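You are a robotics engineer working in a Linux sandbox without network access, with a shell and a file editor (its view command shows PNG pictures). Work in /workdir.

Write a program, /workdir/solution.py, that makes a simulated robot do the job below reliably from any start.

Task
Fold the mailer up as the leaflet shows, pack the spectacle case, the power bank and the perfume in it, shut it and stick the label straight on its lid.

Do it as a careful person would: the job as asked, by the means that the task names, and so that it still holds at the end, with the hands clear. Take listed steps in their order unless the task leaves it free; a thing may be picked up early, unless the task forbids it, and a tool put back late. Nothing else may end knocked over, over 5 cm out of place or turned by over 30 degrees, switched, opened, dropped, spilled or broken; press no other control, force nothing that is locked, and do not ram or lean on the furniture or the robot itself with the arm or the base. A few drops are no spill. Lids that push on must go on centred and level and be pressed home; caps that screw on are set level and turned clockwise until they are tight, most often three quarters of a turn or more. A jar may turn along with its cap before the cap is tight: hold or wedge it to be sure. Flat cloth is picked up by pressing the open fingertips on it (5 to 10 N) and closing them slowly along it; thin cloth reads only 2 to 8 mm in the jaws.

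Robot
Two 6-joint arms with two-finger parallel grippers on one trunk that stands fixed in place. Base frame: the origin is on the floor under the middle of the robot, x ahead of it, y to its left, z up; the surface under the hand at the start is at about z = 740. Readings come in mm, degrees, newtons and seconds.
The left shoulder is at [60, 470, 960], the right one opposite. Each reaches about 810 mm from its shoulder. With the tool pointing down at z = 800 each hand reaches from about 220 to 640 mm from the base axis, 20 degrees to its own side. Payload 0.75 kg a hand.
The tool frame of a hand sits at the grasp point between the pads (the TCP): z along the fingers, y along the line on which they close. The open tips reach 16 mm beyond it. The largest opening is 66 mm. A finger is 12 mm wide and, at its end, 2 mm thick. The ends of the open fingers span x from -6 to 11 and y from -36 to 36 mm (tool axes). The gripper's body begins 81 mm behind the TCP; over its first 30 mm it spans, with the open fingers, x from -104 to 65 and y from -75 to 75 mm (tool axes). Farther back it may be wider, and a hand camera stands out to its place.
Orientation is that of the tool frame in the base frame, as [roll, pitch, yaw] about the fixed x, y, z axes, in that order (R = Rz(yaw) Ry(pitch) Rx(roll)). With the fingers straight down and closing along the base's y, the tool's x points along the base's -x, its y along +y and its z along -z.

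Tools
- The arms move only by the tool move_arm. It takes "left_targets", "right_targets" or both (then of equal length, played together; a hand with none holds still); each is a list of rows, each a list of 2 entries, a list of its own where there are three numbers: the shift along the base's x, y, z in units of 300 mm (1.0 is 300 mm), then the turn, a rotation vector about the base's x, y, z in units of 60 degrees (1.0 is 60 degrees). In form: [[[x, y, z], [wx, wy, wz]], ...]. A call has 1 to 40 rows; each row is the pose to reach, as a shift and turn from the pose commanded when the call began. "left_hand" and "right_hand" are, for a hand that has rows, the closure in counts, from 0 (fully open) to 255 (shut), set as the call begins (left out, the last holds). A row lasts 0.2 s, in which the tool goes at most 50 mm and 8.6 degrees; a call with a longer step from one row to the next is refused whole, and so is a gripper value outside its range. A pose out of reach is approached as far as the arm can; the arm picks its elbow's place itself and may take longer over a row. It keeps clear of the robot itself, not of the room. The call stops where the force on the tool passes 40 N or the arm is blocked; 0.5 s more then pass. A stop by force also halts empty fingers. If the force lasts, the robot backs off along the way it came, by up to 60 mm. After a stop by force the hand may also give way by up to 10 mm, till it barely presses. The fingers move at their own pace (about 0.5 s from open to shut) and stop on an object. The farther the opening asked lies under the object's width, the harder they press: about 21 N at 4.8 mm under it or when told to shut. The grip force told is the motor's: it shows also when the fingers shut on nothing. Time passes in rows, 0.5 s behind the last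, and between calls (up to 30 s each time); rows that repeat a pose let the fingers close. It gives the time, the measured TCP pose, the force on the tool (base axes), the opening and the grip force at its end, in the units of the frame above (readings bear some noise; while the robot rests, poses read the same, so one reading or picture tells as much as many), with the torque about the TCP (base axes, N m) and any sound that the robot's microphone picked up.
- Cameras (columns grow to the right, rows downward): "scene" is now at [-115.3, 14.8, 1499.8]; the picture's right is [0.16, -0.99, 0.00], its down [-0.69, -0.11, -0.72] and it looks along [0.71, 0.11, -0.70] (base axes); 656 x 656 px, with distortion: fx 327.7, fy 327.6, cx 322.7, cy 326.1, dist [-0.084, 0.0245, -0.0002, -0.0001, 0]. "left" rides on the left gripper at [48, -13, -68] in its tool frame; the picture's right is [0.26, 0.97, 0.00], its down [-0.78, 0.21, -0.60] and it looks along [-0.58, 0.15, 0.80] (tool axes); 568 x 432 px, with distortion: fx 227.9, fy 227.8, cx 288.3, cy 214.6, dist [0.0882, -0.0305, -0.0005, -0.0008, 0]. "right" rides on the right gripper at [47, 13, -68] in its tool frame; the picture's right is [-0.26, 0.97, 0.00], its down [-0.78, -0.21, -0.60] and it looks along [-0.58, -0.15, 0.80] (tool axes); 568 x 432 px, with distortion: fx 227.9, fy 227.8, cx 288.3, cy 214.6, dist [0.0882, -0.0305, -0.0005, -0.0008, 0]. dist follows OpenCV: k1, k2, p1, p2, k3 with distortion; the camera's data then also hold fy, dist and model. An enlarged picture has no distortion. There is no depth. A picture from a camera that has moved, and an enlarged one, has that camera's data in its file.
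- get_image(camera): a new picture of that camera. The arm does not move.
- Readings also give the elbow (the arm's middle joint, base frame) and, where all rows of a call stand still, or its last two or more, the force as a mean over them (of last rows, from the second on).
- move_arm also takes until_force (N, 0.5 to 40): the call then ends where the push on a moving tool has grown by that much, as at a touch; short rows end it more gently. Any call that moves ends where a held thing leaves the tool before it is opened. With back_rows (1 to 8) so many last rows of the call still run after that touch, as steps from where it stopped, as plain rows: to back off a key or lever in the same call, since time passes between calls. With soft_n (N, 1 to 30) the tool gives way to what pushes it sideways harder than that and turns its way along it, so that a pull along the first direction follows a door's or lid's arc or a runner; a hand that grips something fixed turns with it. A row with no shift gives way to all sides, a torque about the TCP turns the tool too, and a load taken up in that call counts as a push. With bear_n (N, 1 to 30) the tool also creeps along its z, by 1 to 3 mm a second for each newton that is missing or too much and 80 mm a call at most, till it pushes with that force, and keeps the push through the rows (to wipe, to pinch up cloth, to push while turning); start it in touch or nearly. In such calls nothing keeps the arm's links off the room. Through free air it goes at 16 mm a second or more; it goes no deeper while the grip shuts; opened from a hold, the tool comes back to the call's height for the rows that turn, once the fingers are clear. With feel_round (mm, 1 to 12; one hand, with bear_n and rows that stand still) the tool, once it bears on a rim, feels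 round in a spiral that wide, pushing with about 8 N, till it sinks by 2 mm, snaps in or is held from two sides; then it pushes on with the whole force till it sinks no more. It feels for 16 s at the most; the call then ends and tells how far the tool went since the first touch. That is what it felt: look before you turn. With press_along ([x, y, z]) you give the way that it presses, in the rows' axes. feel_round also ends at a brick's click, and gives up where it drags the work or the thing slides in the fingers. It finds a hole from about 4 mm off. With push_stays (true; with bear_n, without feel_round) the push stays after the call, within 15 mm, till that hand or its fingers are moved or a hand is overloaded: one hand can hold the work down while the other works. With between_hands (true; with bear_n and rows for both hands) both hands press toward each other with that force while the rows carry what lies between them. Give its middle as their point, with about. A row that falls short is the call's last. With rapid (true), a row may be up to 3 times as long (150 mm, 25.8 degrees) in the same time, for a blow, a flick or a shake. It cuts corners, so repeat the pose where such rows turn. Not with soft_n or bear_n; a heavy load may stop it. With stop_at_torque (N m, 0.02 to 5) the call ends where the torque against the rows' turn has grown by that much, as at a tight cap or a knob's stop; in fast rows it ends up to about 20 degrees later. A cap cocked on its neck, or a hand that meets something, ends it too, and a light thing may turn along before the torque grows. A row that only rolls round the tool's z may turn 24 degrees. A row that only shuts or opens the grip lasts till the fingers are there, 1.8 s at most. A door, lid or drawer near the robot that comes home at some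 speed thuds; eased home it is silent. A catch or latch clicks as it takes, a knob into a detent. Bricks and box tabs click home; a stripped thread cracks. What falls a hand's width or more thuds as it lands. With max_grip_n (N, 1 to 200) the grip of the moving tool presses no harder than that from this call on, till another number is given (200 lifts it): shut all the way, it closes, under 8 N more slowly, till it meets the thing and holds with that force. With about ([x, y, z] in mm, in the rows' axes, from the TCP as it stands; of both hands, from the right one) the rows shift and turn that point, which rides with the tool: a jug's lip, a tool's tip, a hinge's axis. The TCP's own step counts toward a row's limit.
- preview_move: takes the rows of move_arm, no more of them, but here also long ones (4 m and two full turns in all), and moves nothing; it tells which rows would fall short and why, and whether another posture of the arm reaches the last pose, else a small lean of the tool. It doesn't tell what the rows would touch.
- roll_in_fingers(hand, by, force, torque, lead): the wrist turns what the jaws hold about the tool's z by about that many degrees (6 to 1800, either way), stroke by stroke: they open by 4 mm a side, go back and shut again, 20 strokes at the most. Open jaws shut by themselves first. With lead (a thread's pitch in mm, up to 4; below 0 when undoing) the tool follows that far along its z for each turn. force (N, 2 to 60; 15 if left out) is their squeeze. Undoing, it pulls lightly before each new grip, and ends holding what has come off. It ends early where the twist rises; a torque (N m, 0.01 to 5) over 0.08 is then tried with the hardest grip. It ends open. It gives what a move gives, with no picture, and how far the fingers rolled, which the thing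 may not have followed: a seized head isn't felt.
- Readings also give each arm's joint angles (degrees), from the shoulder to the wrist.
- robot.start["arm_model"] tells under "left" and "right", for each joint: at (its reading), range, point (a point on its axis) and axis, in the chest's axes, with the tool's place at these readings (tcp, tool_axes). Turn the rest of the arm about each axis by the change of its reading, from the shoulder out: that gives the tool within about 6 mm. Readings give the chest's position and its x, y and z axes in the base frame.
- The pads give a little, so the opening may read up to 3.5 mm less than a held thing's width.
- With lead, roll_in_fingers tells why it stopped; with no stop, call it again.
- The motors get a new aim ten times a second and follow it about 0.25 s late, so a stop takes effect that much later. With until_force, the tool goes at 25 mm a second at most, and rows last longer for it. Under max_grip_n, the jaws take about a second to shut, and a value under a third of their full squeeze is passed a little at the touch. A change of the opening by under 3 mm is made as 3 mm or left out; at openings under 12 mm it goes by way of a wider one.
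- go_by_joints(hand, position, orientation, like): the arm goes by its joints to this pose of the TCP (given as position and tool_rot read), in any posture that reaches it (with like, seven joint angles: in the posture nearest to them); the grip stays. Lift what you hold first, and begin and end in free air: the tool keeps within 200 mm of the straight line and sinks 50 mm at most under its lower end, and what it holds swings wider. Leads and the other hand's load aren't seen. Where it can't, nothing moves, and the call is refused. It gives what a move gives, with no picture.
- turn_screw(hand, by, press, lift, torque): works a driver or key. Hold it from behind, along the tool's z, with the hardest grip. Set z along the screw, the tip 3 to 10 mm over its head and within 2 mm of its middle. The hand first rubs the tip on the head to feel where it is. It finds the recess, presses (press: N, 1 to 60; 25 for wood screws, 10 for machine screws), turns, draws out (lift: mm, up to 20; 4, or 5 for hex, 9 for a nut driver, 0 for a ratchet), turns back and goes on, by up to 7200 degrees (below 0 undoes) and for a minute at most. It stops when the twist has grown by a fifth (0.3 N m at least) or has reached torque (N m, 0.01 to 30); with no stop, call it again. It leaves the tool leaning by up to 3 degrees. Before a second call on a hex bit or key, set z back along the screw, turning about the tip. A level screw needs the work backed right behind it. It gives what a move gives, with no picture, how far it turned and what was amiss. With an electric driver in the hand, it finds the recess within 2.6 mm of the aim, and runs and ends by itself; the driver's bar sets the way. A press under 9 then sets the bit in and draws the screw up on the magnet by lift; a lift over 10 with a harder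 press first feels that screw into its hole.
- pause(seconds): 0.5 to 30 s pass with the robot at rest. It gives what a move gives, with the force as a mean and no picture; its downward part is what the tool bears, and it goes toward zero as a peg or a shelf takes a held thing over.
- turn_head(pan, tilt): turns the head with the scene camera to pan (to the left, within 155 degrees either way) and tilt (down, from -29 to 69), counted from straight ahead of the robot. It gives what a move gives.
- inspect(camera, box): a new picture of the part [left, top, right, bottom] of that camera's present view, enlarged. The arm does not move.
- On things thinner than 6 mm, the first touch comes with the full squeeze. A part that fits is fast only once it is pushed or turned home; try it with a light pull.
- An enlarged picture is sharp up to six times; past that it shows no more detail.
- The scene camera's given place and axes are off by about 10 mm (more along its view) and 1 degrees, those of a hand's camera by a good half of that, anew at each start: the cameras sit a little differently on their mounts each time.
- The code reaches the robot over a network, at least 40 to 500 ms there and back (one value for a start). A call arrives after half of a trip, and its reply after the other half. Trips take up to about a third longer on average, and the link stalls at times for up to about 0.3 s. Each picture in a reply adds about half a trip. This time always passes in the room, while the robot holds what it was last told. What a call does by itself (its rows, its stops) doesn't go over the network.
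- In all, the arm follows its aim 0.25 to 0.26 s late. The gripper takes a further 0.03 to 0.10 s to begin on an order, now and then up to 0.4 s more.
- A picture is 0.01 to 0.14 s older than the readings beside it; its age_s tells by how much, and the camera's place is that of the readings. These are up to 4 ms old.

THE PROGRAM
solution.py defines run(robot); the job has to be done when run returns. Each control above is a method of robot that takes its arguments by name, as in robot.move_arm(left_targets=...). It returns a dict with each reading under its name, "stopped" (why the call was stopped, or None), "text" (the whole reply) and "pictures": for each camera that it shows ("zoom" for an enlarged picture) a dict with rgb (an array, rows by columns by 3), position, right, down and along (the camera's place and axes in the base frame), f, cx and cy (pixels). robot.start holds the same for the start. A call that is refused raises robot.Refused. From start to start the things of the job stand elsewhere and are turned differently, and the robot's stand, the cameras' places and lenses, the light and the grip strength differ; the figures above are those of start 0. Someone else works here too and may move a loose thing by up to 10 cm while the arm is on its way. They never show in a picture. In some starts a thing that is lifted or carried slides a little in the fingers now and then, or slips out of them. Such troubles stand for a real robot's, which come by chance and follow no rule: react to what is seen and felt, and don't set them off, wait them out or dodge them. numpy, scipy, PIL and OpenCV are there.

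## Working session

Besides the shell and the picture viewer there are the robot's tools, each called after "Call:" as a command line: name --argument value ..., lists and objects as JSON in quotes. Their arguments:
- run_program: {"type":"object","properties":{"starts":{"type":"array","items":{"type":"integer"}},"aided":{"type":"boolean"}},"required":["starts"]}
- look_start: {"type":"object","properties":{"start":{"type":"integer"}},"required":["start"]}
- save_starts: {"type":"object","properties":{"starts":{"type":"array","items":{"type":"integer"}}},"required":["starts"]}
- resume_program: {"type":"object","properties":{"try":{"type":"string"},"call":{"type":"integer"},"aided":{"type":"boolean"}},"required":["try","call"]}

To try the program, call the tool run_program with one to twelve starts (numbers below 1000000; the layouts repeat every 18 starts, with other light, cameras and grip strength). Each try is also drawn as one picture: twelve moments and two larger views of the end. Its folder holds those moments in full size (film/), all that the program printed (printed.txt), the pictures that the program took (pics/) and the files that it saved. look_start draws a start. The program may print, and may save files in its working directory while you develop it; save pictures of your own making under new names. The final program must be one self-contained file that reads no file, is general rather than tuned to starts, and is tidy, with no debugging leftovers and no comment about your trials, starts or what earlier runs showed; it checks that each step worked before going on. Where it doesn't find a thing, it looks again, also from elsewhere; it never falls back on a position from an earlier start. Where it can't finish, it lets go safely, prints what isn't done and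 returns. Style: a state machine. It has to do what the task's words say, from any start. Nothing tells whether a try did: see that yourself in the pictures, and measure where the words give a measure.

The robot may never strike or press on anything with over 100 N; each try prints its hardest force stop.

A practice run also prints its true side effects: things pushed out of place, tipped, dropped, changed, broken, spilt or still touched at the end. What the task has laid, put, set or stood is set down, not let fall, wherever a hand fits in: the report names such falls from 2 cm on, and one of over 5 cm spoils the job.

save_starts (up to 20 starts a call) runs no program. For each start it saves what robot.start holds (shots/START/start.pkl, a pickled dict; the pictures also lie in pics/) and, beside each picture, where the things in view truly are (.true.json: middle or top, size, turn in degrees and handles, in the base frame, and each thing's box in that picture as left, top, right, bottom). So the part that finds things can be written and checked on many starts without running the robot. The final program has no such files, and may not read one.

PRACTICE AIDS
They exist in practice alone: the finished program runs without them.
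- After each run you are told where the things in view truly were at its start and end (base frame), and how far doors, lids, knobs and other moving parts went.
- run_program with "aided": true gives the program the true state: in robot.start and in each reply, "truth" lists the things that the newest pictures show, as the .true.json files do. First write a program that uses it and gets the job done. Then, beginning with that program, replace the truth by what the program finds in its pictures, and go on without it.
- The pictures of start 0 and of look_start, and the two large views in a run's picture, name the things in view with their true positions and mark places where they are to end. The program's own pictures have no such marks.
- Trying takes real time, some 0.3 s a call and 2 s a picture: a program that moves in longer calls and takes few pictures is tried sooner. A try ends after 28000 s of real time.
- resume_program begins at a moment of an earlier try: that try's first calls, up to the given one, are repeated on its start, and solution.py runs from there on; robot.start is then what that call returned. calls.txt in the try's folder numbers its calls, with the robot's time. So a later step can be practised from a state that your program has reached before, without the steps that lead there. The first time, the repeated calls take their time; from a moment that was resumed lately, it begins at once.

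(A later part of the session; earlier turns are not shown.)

```bash
cd /workdir/dev && ls && wc -l core.py see.py model.py goods.py shape.py hand.py job0.py fold.py pack.py shut.py label.py job.py && cat b.sh && cat cfg0.py && cat core.py
```

```text
b.sh
cal.pkl
cfg.py
cfg0.py
core.py
d1.py
d2.py
d3.py
d4.py
d5.py
dbg.py
dev_st.py
dry.py
e1.py
e10.py
e11.py
e12.py
e13.py
e14.py
e15.py
e16.py
e17.py
e18.py
e19.py
e2.py
e20.py
e21.py
e22.py
e23.py
e24.py
e25.py
e26.py
e27.py
e28.py
e29.py
e3.py
e30.py
e31.py
e32.py
e33.py
e34.py
e35.py
e36.py
e37.py
e4.py
e40.py
e41.py
e42.py
e5.py
e6.py
e7.py
e8.py
e9.py
ed.py
errs.pkl
f.sh
fold.py
fold_v1.py
goods.py
hand.py
job.py
job0.py
label.py
lib.py
lib0.py
main.py
mk.sh
model.py
model_v1.py
more.txt
o.sh
old
opt.py
ov.py
pack.py
s.sh
see.py
shape.py
shut.py
shut_v1.py
shut_v2.py
t1.py
t10.py
t11.py
t12.py
t13.py
t14.py
t15.py
t16.py
t17.py
t18.py
t19.py
t2.py
t20.py
t21.py
t22.py
t23.py
t24.py
t25.py
t26.py
t27.py
t28.py
t29.py
t3.py
t30.py
t31.py
t32.py
t33.py
t34.py
t35.py
t36.py
t37.py
t38.py
t39.py
t4.py
t40.py
t41.py
t42.py
t43.py
t44.py
t45.py
t46.py
t5.py
t50.py
t6.py
t7.py
t8.py
t9.py
v.py
vis0.py
w.sh
   392 core.py
   238 see.py
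    31 model.py
   105 goods.py
   165 shape.py
    57 hand.py
   117 job0.py
   421 fold.py
   198 pack.py
   109 shut.py
   210 label.py
   292 job.py
  2335 total
#!/bin/bash
# b.sh [RUN ckname startN]
cd /workdir/dev; CK="$*" ./mk.sh core.py see.py model.py goods.py shape.py hand.py job0.py fold.py pack.py shut.py label.py job.py dbg.py dev_st.py cfg.py main.py
STOP_AT=None; TRIES=2
SKIP={'led','lid','pressed','lean9','lean12','lean0','lean-9','behind','held','turned','above','under','r97','r80','r112','r84','gripped','down','roll','drawn','pinched'}
"""Folds the mailer, packs it, shuts it and labels it."""
import re
from collections import Counter, namedtuple
from contextlib import suppress
from functools import partial
from itertools import product, takewhile

import cv2
import numpy as np
from scipy.ndimage import map_coordinates
from scipy.optimize import least_squares
from scipy.spatial.transform import Rotation

HANDS = ("left", "right")
SIDE = {"left": 1, "right": -1}
OTHER = {"left": "right", "right": "left"}
TABLE = 740.0
UP = np.array([0.0, 0.0, 1.0])
DOWN = np.diag([-1.0, 1.0, -1.0])
OPEN, SHUT = 66.0, 0.0
TRIES = 3


class Trouble(Exception):
    """A step did not work."""


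class Halt(Trouble):
    """A move was stopped or fell short."""


def require(condition, complaint):
    if not condition:
        raise Trouble(complaint)


# ---------------------------------------------------------------- geometry

def vec(*values):
    return np.array(values, float)


def unit(v):
    v = np.asarray(v, float)
    return v / np.linalg.norm(v)


def rot(v):
    """Rotation matrix of a rotation vector in degrees."""
    return cv2.Rodrigues(np.radians(np.asarray(v, float)))[0]


def rotvec(R):
    return np.degrees(Rotation.from_matrix(R).as_rotvec())


def Rx(a):
    c, s = np.cos(np.radians(a)), np.sin(np.radians(a))
    return np.array([[1, 0, 0], [0, c, -s], [0, s, c]])


def Ry(a):
    c, s = np.cos(np.radians(a)), np.sin(np.radians(a))
    return np.array([[c, 0, s], [0, 1, 0], [-s, 0, c]])


def Rz(a):
    c, s = np.cos(np.radians(a)), np.sin(np.radians(a))
    return np.array([[c, -s, 0], [s, c, 0], [0, 0, 1]])


def wrap(a, period=360.0):
    return (a + period / 2) % period - period / 2


def leaning(heading, lean, roll=0.0):
    """Tool axes with the fingers leaning from straight down toward a heading; at roll 0 the jaws are level."""
    return Rz(heading) @ Ry(-lean) @ DOWN @ Rz(roll)


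def axes(along, closing):
    """Tool axes from the way that the fingers point and the way of the tool's y."""
    z = unit(along)
    y = unit(closing - z * (closing @ z))
    return np.column_stack([np.cross(y, z), y, z])


# ---------------------------------------------------------------- arms

UPPER_ARM, FOREARM, HAND_LENGTH = vec(59.55, 0, 300), 300.0, 199.75
JOINT_RANGE = np.array([[-175, 175], [-104, 70], [2, 178], [-175, 175], [-105, 126], [-175, 175]], float)
JOINT_LAG = vec(0.1, 0.7, 0.4, 0.2, 0.2, 0.22)       # degrees by which a moving joint trails its command
JOINT_GIVE = vec(0.8, 0.215, 0.27, 0.5, 0.27, 1.0)   # degrees by which it gives for each N m
TIP = vec(0, 0, 16)
Row = namedtuple("Row", "aim q way push command")


def shoulder(hand):
    return vec(60, 470 * SIDE[hand], 960)


def links(hand, q):
    """Elbow, wrist, TCP and tool axes of the ideal arm."""
    s = -SIDE[hand]
    upper = Rz(s * q[0]) @ Ry(q[1])
    fore = upper @ Ry(q[2])
    tool = fore @ Rz(s * q[3]) @ Ry(q[4]) @ Rz(s * q[5])
    elbow = shoulder(hand) + upper @ UPPER_ARM
    wrist = elbow + fore[:, 2] * FOREARM
    return elbow, wrist, wrist + tool[:, 2] * HAND_LENGTH, tool


def solve_joints(hand, p, R, like=None):
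    """Joint angles of the ideal arm for a TCP pose, or None where it is too far."""
    s = -SIDE[hand]
    w = p - R[:, 2] * HAND_LENGTH - shoulder(hand)
    out, far, upper = np.hypot(w[0], w[1]), np.linalg.norm(w), np.linalg.norm(UPPER_ARM)
    if not 60 < far < upper + FOREARM:
        return None
    lift = np.arctan2(out, w[2]) - np.arccos((upper ** 2 + far ** 2 - FOREARM ** 2) / (2 * upper * far))
    fore = np.degrees(np.arctan2(out - upper * np.sin(lift), w[2] - upper * np.cos(lift)))
    turn = np.degrees(np.arctan2(w[1], w[0]))
    pitch = np.degrees(lift - np.arctan2(UPPER_ARM[0], UPPER_ARM[2]))
    M = (Rz(turn) @ Ry(fore)).T @ R
    a, b, c = np.degrees([np.arctan2(M[1, 2], M[0, 2]), np.arccos(np.clip(M[2, 2], -1, 1)),
                          np.arctan2(M[2, 1], -M[2, 0])])
    both = [wrap(vec(s * turn, pitch, fore - pitch, s * (a + flip), b * (1 - flip / 90), s * (c + flip)))
            for flip in (0, 180)]
    return both[0] if like is None else min(both, key=lambda q: np.abs(q - like).sum())


def joint_loads(hand, q, push):
    """Torques (N m) about the joints from the arm's weight, and those that make the fingertips exert a force."""
    elbow, wrist, p, R = links(hand, q)
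    s, root = -SIDE[hand], shoulder(hand)
    base = Rz(s * q[0])
    axis = np.array([s * UP, base[:, 1], base[:, 1], s * unit(wrist - elbow),
                     (base @ Ry(q[1] + q[2]) @ Rz(s * q[3]))[:, 1], s * R[:, 2]])
    origin = np.array([root, root, elbow, wrist, wrist, wrist])
    masses = ((0.8, root + 0.7 * (elbow - root), 2), (0.75, elbow + 0.55 * (wrist - elbow), 3),
              (0.75, wrist + R @ vec(-8, 0, 95), 6))
    weight = sum(-9.81e-3 * kg * np.cross(axis, at - origin)[:, 2] * (np.arange(6) < joints) for kg, at, joints in masses)
    return weight, np.cross(axis, p + R @ TIP - origin) @ push / 1000


class Arm:
    """One arm's readings, its commanded pose and the errors that lie between its readings and the truth."""

    def __init__(self, hand):
        self.hand = hand
        self.errors = np.zeros(17)      # joint zeros (6), shoulder shift (3) and tilt (2), camera shift (3) and turn (3)
        self.way = np.zeros(6)          # the way that each joint went last, -1 to 1
        self.sag = vec(0, 0.17, 0.17, 0.7, 0.6, 0)      # degrees by which a joint sinks for each N m of weight
        self.trim = np.zeros(3)
        self.push = np.zeros(3)         # the force that the fingertips are told to exert
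        self.opening = OPEN
        self.read = self.q = self.force = self.gap = self.commanded = self.aim = self.aim_q = None

    def take(self, reply):
        R = Rotation.from_euler("xyz", reply[self.hand + "_tool_rot"], degrees=True).as_matrix()
        self.read = np.array(reply[self.hand + "_position"], float), R
        told = np.delete(np.array(reply[self.hand + "_joint angles"], float), 2)
        exact = solve_joints(self.hand, *self.read, like=told)
        self.q = exact if exact is not None and np.abs(exact - told).max() < 0.4 else told
        self.force = np.array(reply[self.hand + "_force"], float)
        self.gap = reply[self.hand + "_finger_gap"]

    def pose(self, q=None, errors=None):
        """The true TCP pose at these readings."""
        e = self.errors if errors is None else errors
        p, R = links(self.hand, (self.q if q is None else q) + e[:6])[2:]
        tilt, root = rot([e[9], e[10], 0]), shoulder(self.hand)
        return root + e[6:9] + tilt @ (p - root), tilt @ R

    def point(self, offset=TIP):
        p, R = self.pose()
        return p + R @ offset

    def readings_for(self, p, R, like=None):
        """The joint readings at which the TCP truly has this pose, or None."""
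        e, root = self.errors, shoulder(self.hand)
        tilt = rot([e[9], e[10], 0])
        q = solve_joints(self.hand, root + tilt.T @ (p - e[6:9] - root), tilt.T @ R, like)
        return None if q is None else q - e[:6]

    def command_for(self, q, way, push):
        """The pose to command so that the joints come to these readings."""
        weight, load = joint_loads(self.hand, q, push)
        return links(self.hand, q + way * JOINT_LAG - weight * self.sag + load * JOINT_GIVE)[2:]

    def row(self):
        return Row(self.aim, self.aim_q, self.way, self.push, self.commanded)

    def row_after(self, last, aim, push):
        q = self.readings_for(aim[0] + self.trim, aim[1], last.q)
        if q is None or np.abs(q - last.q).max() > 60 or (np.abs(q - JOINT_RANGE.mean(1)) > np.ptp(JOINT_RANGE, axis=1) / 2 - 2).any():
            raise Trouble(f"the {self.hand} hand does not reach")
        strain = joint_loads(self.hand, q, push - last.push)[1] * JOINT_GIVE
        way = np.clip(last.way + (q - last.q + strain) / 0.25, -1, 1)
        return Row(aim, q, way, push, self.command_for(q, way, push))

    def start_over(self):
        """Aims at where the tool is, as the robot does after a stop."""
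        self.commanded, self.aim, self.aim_q = self.read, self.pose(), self.q
        self.way, self.trim, self.push = np.zeros(6), np.zeros(3), np.zeros(3)

    def learn_sag(self):
        """After a move through free air, learns from where the shoulder and the elbow came to rest."""
        weight = joint_loads(self.hand, self.q, np.zeros(3))[0]
        for joint in (1, 2):
            if abs(self.way[joint]) == 1 and weight[joint] > 2:
                self.sag[joint] += 0.3 * np.clip((self.q - self.aim_q)[joint] / weight[joint], -0.2, 0.2)

    def room(self, p, R):
        """How many degrees the joints keep from their ends and from a straight wrist or elbow."""
        q = self.readings_for(p, R)
        if q is None:
            return -99.0
        return min((q - JOINT_RANGE[:, 0]).min(), (JOINT_RANGE[:, 1] - q).min(), q[4] - 8, q[2] - 18, 168 - q[2])


def span(a, b, step, turn):
    """How many steps of these sizes lie between two poses."""
    return max(np.linalg.norm(b[0] - a[0]) / step, np.linalg.norm(rotvec(b[1] @ a[1].T)) / turn)


def between(a, b, t, pivot=np.zeros(3)):
    """A pose between two, with a point of the tool on a straight line."""
    return pose_at((a[0] + a[1] @ pivot) * (1 - t) + (b[0] + b[1] @ pivot) * t, rot(rotvec(b[1] @ a[1].T) * t) @ a[1], pivot)


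def pose_at(point, R, offset=TIP):
    """The TCP pose that puts a point of the tool at a place."""
    return np.asarray(point, float) - R @ offset, R


def raised(pose, height):
    return vec(*pose[0][:2], max(pose[0][2], height)), pose[1]


class Rig:
    """The robot, moved in true poses."""

    def __init__(self, robot):
        self.robot = robot
        self.arms = {hand: Arm(hand) for hand in HANDS}
        self.scene_error = np.zeros(6)
        self.scene = None
        self.clicks = 0
        self.reply = self.take(robot.start)

    def take(self, reply):
        for arm in self.arms.values():
            arm.take(reply)
        self.clicks += sum(line.count("click") for line in reply["text"].splitlines() if line.startswith("heard"))
        self.reply = reply
        return reply

    def jump(self, hand, pose):
        """Goes to a pose through free air by the joints, after which the commanded pose is known."""
        arm = self.arms[hand]
        q = arm.readings_for(*pose)
        p, R = arm.command_for(q, np.zeros(6), np.zeros(3))
        angles = Rotation.from_matrix(R).as_euler("xyz", degrees=True)
        self.take(self.robot.go_by_joints(hand=hand, position=p.tolist(), orientation=angles.tolist(),
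                                          like=np.insert(q, 2, 0).tolist()))
        arm.commanded, arm.aim, arm.aim_q = (p, R), pose, q
        arm.trim, arm.push, arm.way = np.zeros(3), np.zeros(3), np.zeros(6)

    @staticmethod
    def cut(last, row):
        """A row as so many that none is too long for the robot."""
        parts = int(max(span(last[hand].command, row[hand].command, 48, 8.3) for hand in row)) + 1
        return [{hand: row[hand]._replace(command=between(last[hand].command, row[hand].command, n / parts)) for hand in row}
                for n in range(1, parts + 1)]

    def rows_for(self, paths, pushes, step, turn, pivot):
        """Cuts the paths into rows; a row gives for each hand the aim, its readings, way and push, and the command."""
        rows = [{hand: self.arms[hand].row() for hand in paths}]
        for k in range(max(len(path) for path in paths.values())):
            start = rows[-1]
            goals = {hand: path[min(k, len(path) - 1)] for hand, path in paths.items()}
            push = {hand: pushes[hand][min(k, len(pushes[hand]) - 1)] for hand in paths}
            count = int(np.ceil(max(max(span(start[hand].aim, goal, step, turn), 1,
                                        np.linalg.norm(push[hand] - start[hand].push) / 3)
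                                    for hand, goal in goals.items())))
            for t in np.arange(1, count + 1) / count:
                last = rows[-1]
                rows += self.cut(last, {hand: self.arms[hand].row_after(last[hand], between(start[hand].aim, goal, t, pivot),
                                                                        start[hand].push * (1 - t) + push[hand] * t)
                                        for hand, goal in goals.items()})
        return rows[1:]

    def move(self, paths, step=40.0, turn=7.0, rest=0, grip=None, push=None, pivot=TIP, **options):
        """Moves hands along lists of true poses; push gives the force that a hand is to exert, or one for each pose."""
        pushes = {hand: np.atleast_2d((push or {}).get(hand, np.zeros(3))) for hand in paths}
        rows = self.rows_for(paths, pushes, step, turn, pivot)
        for hand, gap in (grip or {}).items():
            self.arms[hand].opening = gap
        self.play(rows + rows[-1:] * rest, **options)

    def play(self, rows, carrying=False, **options):
        """Sends rows to the robot. Card that springs out of the fingers ends a call; unless a thing is being carried,
        the rows then go on."""
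        while rows:
            count = sum(1 for _ in takewhile(lambda row: all(span(self.arms[hand].commanded, row[hand].command, 1e4, 160) < 1
                                                             for hand in row), rows[:40]))
            call, done, rows = dict(options), rows[:count], rows[count:]
            for hand in done[0]:
                p0, R0 = self.arms[hand].commanded
                call[hand + "_targets"] = [[((p - p0) / 300).tolist(), (rotvec(R @ R0.T) / 60).tolist()]
                                           for p, R in (row[hand].command for row in done)]
                call[hand + "_hand"] = round(255 * (1 - self.arms[hand].opening / OPEN))
            reply = self.take(self.robot.move_arm(**call))
            for hand, row in done[-1].items():
                arm = self.arms[hand]
                arm.aim, arm.aim_q, arm.way, arm.push, arm.commanded = row
            stop = reply["stopped"] or ("a hand fell short of its way" if "out of reach" in reply["text"] else None)
            if stop and "left the tool" in stop and not carrying:
                rows = self.resumed(done[min(count, int(re.search(r"\d+", stop)[0])) - 1:] + rows)
            elif stop:
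                for arm in self.arms.values():
                    arm.start_over()
                raise Halt(stop)

    def resumed(self, rows):
        """The rows that lead both hands from where a stop left them back to these rows."""
        rows = [{hand: row.get(hand, arm.row()) for hand, arm in self.arms.items()} for row in rows]
        for arm in self.arms.values():
            arm.commanded = arm.read
        return self.cut({hand: arm.row() for hand, arm in self.arms.items()}, rows[0]) + rows

    def by_joints(self, hand, pose, start=None):
        """Poses on the way to a pose on which all joints turn evenly."""
        arm = self.arms[hand]
        first, last = arm.aim_q if start is None else arm.readings_for(*start), arm.readings_for(*pose)
        require(first is not None and last is not None, f"the {hand} hand does not reach")
        count = int(np.abs(last - first).max() / 12) + 1
        return [arm.pose(first + (last - first) * t) for t in np.arange(1, count + 1) / count]

    def over(self, hand, pose, height):
        """Poses on the way by the joints to a pose or above it, all at this height or higher."""
        return [raised(stop, height) for stop in self.by_joints(hand, raised(pose, height))]

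    def go(self, hand, *poses, **options):
        for name in ("grip", "push"):
            if name in options:
                options[name] = {hand: options[name]}
        self.move({hand: list(poses)}, **options)

    def shift(self, hand, by, **options):
        p, R = self.arms[hand].aim
        self.go(hand, (p + by, R), **options)

    def grip(self, hand, opening, rest=2, **options):
        self.go(hand, self.arms[hand].aim, grip=opening, rest=rest, **options)

    def miss(self, hand, offset=TIP):
        """By how much a point of the tool falls short of its aim."""
        arm = self.arms[hand]
        return arm.aim[0] + arm.aim[1] @ offset - arm.point(offset)

    def settle(self, hand, offset=TIP, within=0.8, tries=3):
        """Trims the command in free air till the point is at its aim."""
        arm = self.arms[hand]
        for _ in range(tries):
            miss = self.miss(hand, offset)
            if np.linalg.norm(miss) < within:
                break
            arm.trim = np.clip(arm.trim + 0.6 * miss, -6, 6)
            self.go(hand, arm.aim, rest=1)

    def look(self, camera, at=None, half=None):
        """A picture of a camera; with a point and a half width, an enlarged one of what lies round that point."""
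        if at is None:
            view = View(self.robot.get_image(camera=camera)["pictures"][camera])
        else:
            middle = self.scene.project(at)
            size = half * self.scene.focal[0] / ((at - self.scene.pose[0]) @ self.scene.pose[1][:, 2])
            box = np.clip(np.r_[middle - size, middle + size], 0, self.scene.rgb.shape[0]).astype(int)
            view = View(self.robot.inspect(camera=camera, box=box.tolist())["pictures"]["zoom"])
        if camera == "scene":
            view.pose = moved(view.told, self.scene_error)
            if at is None:
                self.scene = view
        else:
            arm = self.arms[camera]
            p, R = arm.read
            view.hand, view.q, view.gap = camera, arm.q, arm.gap
            view.mount = R.T @ (view.told[0] - p), R.T @ view.told[1]
            view.pose = hand_camera(arm, view.q, view.mount)
        return view
```

```bash
cd /workdir/dev && cat see.py model.py
```

```text
# ---------------------------------------------------------------- pictures

class View:
    """A picture with the place of its camera as told and as believed."""

    def __init__(self, picture):
        self.rgb = picture["rgb"]
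        self.focal = vec(picture["f"], picture.get("fy", picture["f"]))
        self.centre = vec(picture["cx"], picture["cy"])
        self.dist = np.array(picture.get("dist", np.zeros(5)), float)
        self.told = np.array(picture["position"], float), np.column_stack([picture[k] for k in ("right", "down", "along")])
        self.pose, self.hand = self.told, None
        smooth = cv2.GaussianBlur(self.rgb.astype(np.float32), (0, 0), 0.8)
        self.smooth, self.light = smooth, smooth.mean(-1)
        self.brown = (smooth[..., 0] - smooth[..., 2]) / (smooth[..., 0] + smooth[..., 2] + 40)

    def project(self, points, pose=None):
        """The pixels of points; those far off the camera's axis come out far off the picture."""
        p, R = pose or self.pose
        local = (np.asarray(points, float) - p) @ R
        depth = np.maximum(local[..., 2], 0.05 * np.linalg.norm(local, axis=-1))
        x, y = local[..., 0] / depth, local[..., 1] / depth
        r2, d = np.minimum(x * x + y * y, 3.2), self.dist
        k = 1 + d[0] * r2 + d[1] * r2 * r2
        bent = np.stack([x * k + 2 * d[2] * x * y + d[3] * (r2 + 2 * x * x),
                         y * k + d[2] * (r2 + 2 * y * y) + 2 * d[3] * x * y], -1)
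        return self.centre + self.focal * bent

    def on_level(self, pixels, z):
        """Where the rays of pixels meet a height."""
        K = np.array([[self.focal[0], 0, self.centre[0]], [0, self.focal[1], self.centre[1]], [0, 0, 1]])
        flat = cv2.undistortPoints(np.asarray(pixels, float).reshape(-1, 1, 2), K, self.dist)[:, 0]
        rays = np.column_stack([flat, np.ones(len(flat))]) @ self.pose[1].T
        return self.pose[0] + rays * ((z - self.pose[0][2]) / rays[:, 2:])

    def sample(self, image, points):
        """The values of an image at the pixels of points, NaN outside it."""
        u = self.project(points)
        if image.ndim == 3:
            return np.stack([read(image[..., k], u) for k in range(3)], -1)
        return read(image, u)


def read(image, pixels):
    return map_coordinates(image, [pixels[..., 1], pixels[..., 0]], output=np.float32, order=1, cval=np.nan)


def moved(pose, by):
    """A pose shifted and turned along the base's axes."""
    return pose[0] + by[:3], rot(by[3:]) @ pose[1]


def level_grid(low, high, z, step):
    """Points on a level: rows go along x, columns along y."""
    x, y = np.meshgrid(np.arange(low[0], high[0], step), np.arange(low[1], high[1], step), indexing="ij")
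    return np.stack([x, y, np.full(x.shape, float(z))], -1)


def as_edges(points, along, outward):
    """Edges as three sets of points: on the edges, a little along them and a little outside."""
    return np.array([points, np.add(points, 0.5 * np.array(along)), np.add(points, 0.5 * np.array(outward))])


def across(pixels):
    """The way outward across edges, from the pixels of their three sets of points."""
    n = (pixels[1] - pixels[0])[:, ::-1] * [-1, 1]
    n /= np.linalg.norm(n, axis=1, keepdims=True) + 1e-9
    return n * np.sign(((pixels[2] - pixels[0]) * n).sum(1, keepdims=True) + 1e-12)


def steps_across(image, u, n, reach, usable=None):
    """Seeks, across each edge, the steepest drop of an image. Gives its pixels and its height."""
    steps = np.arange(-reach - 6, reach + 6.01, 0.5)
    line = u[:, None] + n[:, None] * steps[None, :, None]
    values = read(image, line)
    drop = np.nan_to_num(values[:, 10:-14] - values[:, 14:-10])
    if usable is not None:
        usable = read(usable.astype(np.float32), line) > 0.5
        drop *= usable[:, 24:] & usable[:, :-24]
    steps, rows = steps[12:-12], np.arange(len(u))
    k = np.argmax(drop * (1 - 0.3 * np.abs(steps) / reach), 1)
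    before, best, after = (drop[rows, np.clip(k + i, 0, len(steps) - 1)] for i in (-1, 0, 1))
    fine = steps[k] + 0.25 * np.clip((before - after) / (before + after - 2 * best - 1e-9), -1, 1)
    return u + n * fine[:, None], best


def card_steps(view, u, n, reach):
    """Seeks the steps from brown card to a pale ground. Gives their pixels and which were found."""
    found, height = steps_across(view.brown, u, n, reach, view.light > 48)
    return found, height > 0.035


def fit_outline(view, pixels_for, spread, reaches, seek=card_steps):
    """Finds the values at which edges lie on those of a picture; pixels_for turns values into the edges' pixels.

    Gives the values, their information matrix and which edge points agree."""
    values = np.zeros(len(spread))
    for reach in reaches:
        pixels = pixels_for(values)
        n = across(pixels)
        found, ok = seek(view, pixels[0], n, reach)

        def misses(v):
            return np.r_[((pixels_for(v)[0] - found) * n).sum(1) * ok, 0.5 * v / spread]

        fit = least_squares(misses, values, loss="soft_l1" if reach > 10 else "cauchy", f_scale=max(0.5, reach / 6),
                            max_nfev=12)
        values = fit.x
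    return values, fit.jac.T @ fit.jac / 0.25, ok & (np.abs(fit.fun[:-len(spread)]) < 0.4 * reaches[-1])


def fit_place(view, place, edges, reaches, seek=card_steps, spread=vec(20, 20, 8)):
    """Shifts and turns a place till edges that go with it lie on those of a picture. Gives it and the share that agrees."""
    by, _, agree = fit_outline(view, lambda v: view.project(place.changed(v).at(edges)), spread, reaches, seek)
    return place.changed(by), agree.mean()


# ---------------------------------------------------------------- the flat blank

CARD = 2.8
BLANK = [[(-121.5, 12), (-121.5, 94), (-119.6, 96), (-118, 124), (-104, 148), (-66.5, 148), (-62.3, 144)],
         [(-60.3, 150), (-60.3, 160)], [(-56, 162), (-53, 226), (-44, 226)], [(-18, 226), (18, 226)],
         [(44, 226), (53, 226), (56, 162)], [(62.3, 144), (66.5, 148), (104, 148), (118, 124), (119.6, 98)],
         [(128, 99), (130.5, 104), (137, 112.7), (147, 122.4), (161, 132), (174.5, 140), (211.5, 140), (231, 87.5)],
         [(240, 82), (274, 82), (281, 80.5), (288, 76), (293, 69), (295, 61), (295, 0)]]
SLOTS = [line for x in (-43.5, 18.5) for line in ([(x, 88.3), (x + 25, 88.3)], [(x + 25, 93), (x, 93)])]


def edges_of(lines, z, step=6.0):
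    """Points along lines and their mirror images, with the way along and the way out (to the left of a line)."""
    points, along, outward = [], [], []
    for line in lines:
        for a, b in zip(np.array(line, float), np.array(line[1:], float)):
            count, d = max(1, int(np.linalg.norm(b - a) / step)), unit(b - a)
            for t in (np.arange(count) + 0.5) / count:
                for s in (1, -1):
                    points.append([*((a + t * (b - a)) * [1, s]), z])
                    along.append([d[0], s * d[1], 0])
                    outward.append([-d[1], s * d[0], 0])
    return as_edges(points, along, outward)


class Place:
    """Where a thing stands on the table: its origin and its turn."""

    def __init__(self, x, y, angle, z=TABLE):
        self.origin, self.angle, self.R = vec(x, y, z), angle, Rz(angle)

    def at(self, *local):
        return self.origin + self.way(*local)

    def way(self, *local):
        return np.asarray(local if len(local) == 3 else local[0], float) @ self.R.T

    def local(self, points):
        return (points - self.origin) @ self.R

    def changed(self, by):
        """This place shifted along x and y, turned and, with a fourth value, raised."""
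        return Place(self.origin[0] + by[0], self.origin[1] + by[1], self.angle + by[2], self.origin[2] + sum(by[3:]))

    def near(self, other, distance, turn, period=360):
        return np.linalg.norm(self.origin - other.origin) < distance and abs(wrap(self.angle - other.angle, period)) < turn

    def camera_seeing(self, other, pose):
        """The camera pose from which this place looks as the other does from the given pose."""
        return self.at(other.local(pose[0])), self.R @ other.R.T @ pose[1]


def find_blank(view):
    """The rough place of the flat blank in a wide picture and how well its shape agrees (up to 1)."""
    step, half = 6.0, 52
    grid = level_grid((-150, -700), (1050, 800), TABLE, step)
    brown, light = view.sample(view.brown, grid), view.sample(view.light, grid)
    seen = np.nan_to_num(light) > 80
    pale = np.percentile(brown[seen], 25)
    card = np.where(seen, np.where((brown > pale + 0.09) & (brown < pale + 0.3), 1, -1), 0).astype(np.float32)
    side = np.array([point for line in BLANK for point in line])
    shape = np.vstack([side, side[::-1] * [1, -1]])
    best = 0.0, None
    for angle in range(-180, 180, 3):
        mask = np.zeros((2 * half + 1,) * 2, np.uint8)
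        cv2.fillPoly(mask, [np.round((shape @ Rz(angle)[:2, :2].T)[:, ::-1] / step + half).astype(np.int32)], 1)
        pattern = 2.0 * mask - cv2.dilate(mask, np.ones((9, 9), np.uint8))
        score = cv2.matchTemplate(card, pattern.astype(np.float32), cv2.TM_CCORR) / np.abs(pattern).sum()
        row, column = np.unravel_index(np.argmax(score), score.shape)
        if score[row, column] > best[0]:
            best = score[row, column], Place(*grid[row + half, column + half, :2], angle)
    return best[1], best[0]


# ---------------------------------------------------------------- calibration

FLAT_EDGES = edges_of(BLANK + SLOTS, CARD)
ARM_SPREAD = vec(3, 3, 3, 3, 3, 3, 6, 6, 6, 0.6, 0.6, 6, 6, 6, 0.6, 0.6, 0.6)
POSE_SPREAD = vec(15, 15, 15, 4, 4, 4)
POSE_FLOOR = vec(0.6, 0.6, 0.6, 0.15, 0.15, 0.15)


def hand_camera(arm, q, mount, errors=None):
    """The true pose of a hand's camera, from the joint readings and its told place on the tool."""
    e = arm.errors if errors is None else errors
    p, R = arm.pose(q, e)
    return p + R @ (mount[0] + e[11:14]), R @ rot(e[14:17]) @ mount[1]


class Sighting:
    """The pose of a hand's camera as measured against the flat blank."""

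    def __init__(self, view, blank, reaches):
        edges = blank.at(FLAT_EDGES)
        by, information, agree = fit_outline(view, lambda v: view.project(edges, moved(view.pose, v)), POSE_SPREAD, reaches)
        self.view, self.blank, self.pose, self.count = view, blank, moved(view.pose, by), agree.sum()
        self.weights = np.linalg.cholesky(np.linalg.inv(np.linalg.inv(information) + np.diag(POSE_FLOOR ** 2))).T

    def miss(self, arm, errors, blank):
        p, R = self.blank.camera_seeing(blank, hand_camera(arm, self.view.q, self.view.mount, errors))
        return self.weights @ np.r_[p - self.pose[0], np.degrees(cv2.Rodrigues(R @ self.pose[1].T)[0][:, 0])]


def adjust_arms(arms, sightings, blank, rough):
    """Sets the arms' errors so that all sightings agree. Gives the blank's place and each sighting's miss."""
    def parts(v):
        return {"left": v[:17], "right": v[17:34]}, rough.changed(v[34:])

    def misses(v):
        errors, place = parts(v)
        return np.concatenate([s.miss(arms[s.view.hand], errors[s.view.hand], place) for s in sightings]
                              + [v / np.r_[ARM_SPREAD, ARM_SPREAD, 15, 15, 2]])

    start = np.r_[arms["left"].errors, arms["right"].errors, (blank.origin - rough.origin)[:2], blank.angle - rough.angle]
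    fit = least_squares(misses, start, loss="soft_l1", f_scale=2.0, max_nfev=10)
    errors, place = parts(fit.x)
    for hand in HANDS:
        arms[hand].errors = errors[hand]
    return place, np.sqrt((fit.fun[:-37].reshape(-1, 6) ** 2).mean(1))


# ---------------------------------------------------------------- the mailer's panels

# Each panel of the left half: its parent, the flat way from its crease outward, the crease's distance that way, and its
# flat outline. Panels whose outline begins on the middle line span both halves.
PANELS = {
    "base": (None, (0, 0), 0, [(-59, 0), (-59, 98), (59, 98), (59, 0)]),
    "front": ("base", (-1, 0), 59, [(-121.5, 0), (-121.5, 95), (-59, 95), (-59, 0)]),
    "back": ("base", (1, 0), 59, [(59, 0), (59, 95), (122, 95), (122, 0)]),
    "lid": ("back", (1, 0), 122, [(122, 0), (122, 86.5), (238.5, 86.5), (238.5, 0)]),
    "tuck": ("lid", (1, 0), 238.5, [(238.5, 0), (238.5, 82), (274, 82), (288, 76), (295, 61), (295, 0)]),
    "front ear": ("front", (0, 1), 95, [(-119.6, 95), (-118, 124), (-104, 148), (-66.5, 148), (-62.3, 144), (-62.3, 95)]),
    "back ear": ("back", (0, 1), 95, [(62.3, 95), (62.3, 144), (66.5, 148), (104, 148), (118, 124), (119.6, 95)]),
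    "outer": ("base", (0, 1), 98, [(-60.3, 98), (-60.3, 161), (60.3, 161), (60.3, 98)]),
    "top": ("outer", (0, 1), 161, [(-56, 161), (-56, 168), (56, 168), (56, 161)]),
    "inner": ("top", (0, 1), 168, [(-56, 168), (-53, 226), (53, 226), (56, 168)]),
    "wing": ("lid", (0, 1), 86.5, [(126, 86.5), (128, 99), (137, 112.7), (161, 132), (174.5, 140), (211.5, 140), (231, 87.5)]),
}
MIRROR = {"left": vec(1, 1, 1), "right": vec(1, -1, 1)}


def folded(panel, angles, points):
    """Where flat points (x, y, z) of a panel of the left half lie with the creases at these angles."""
    points = np.asarray(points, float)
    while panel != "base":
        parent, (x, y), distance, _ = PANELS[panel]
        crease = vec(x * distance, y * distance, CARD / 2)
        points = crease + (points - crease) @ rot(vec(y, -x, 0) * angles.get(panel, 0.0)).T
        panel = parent
    return points
```

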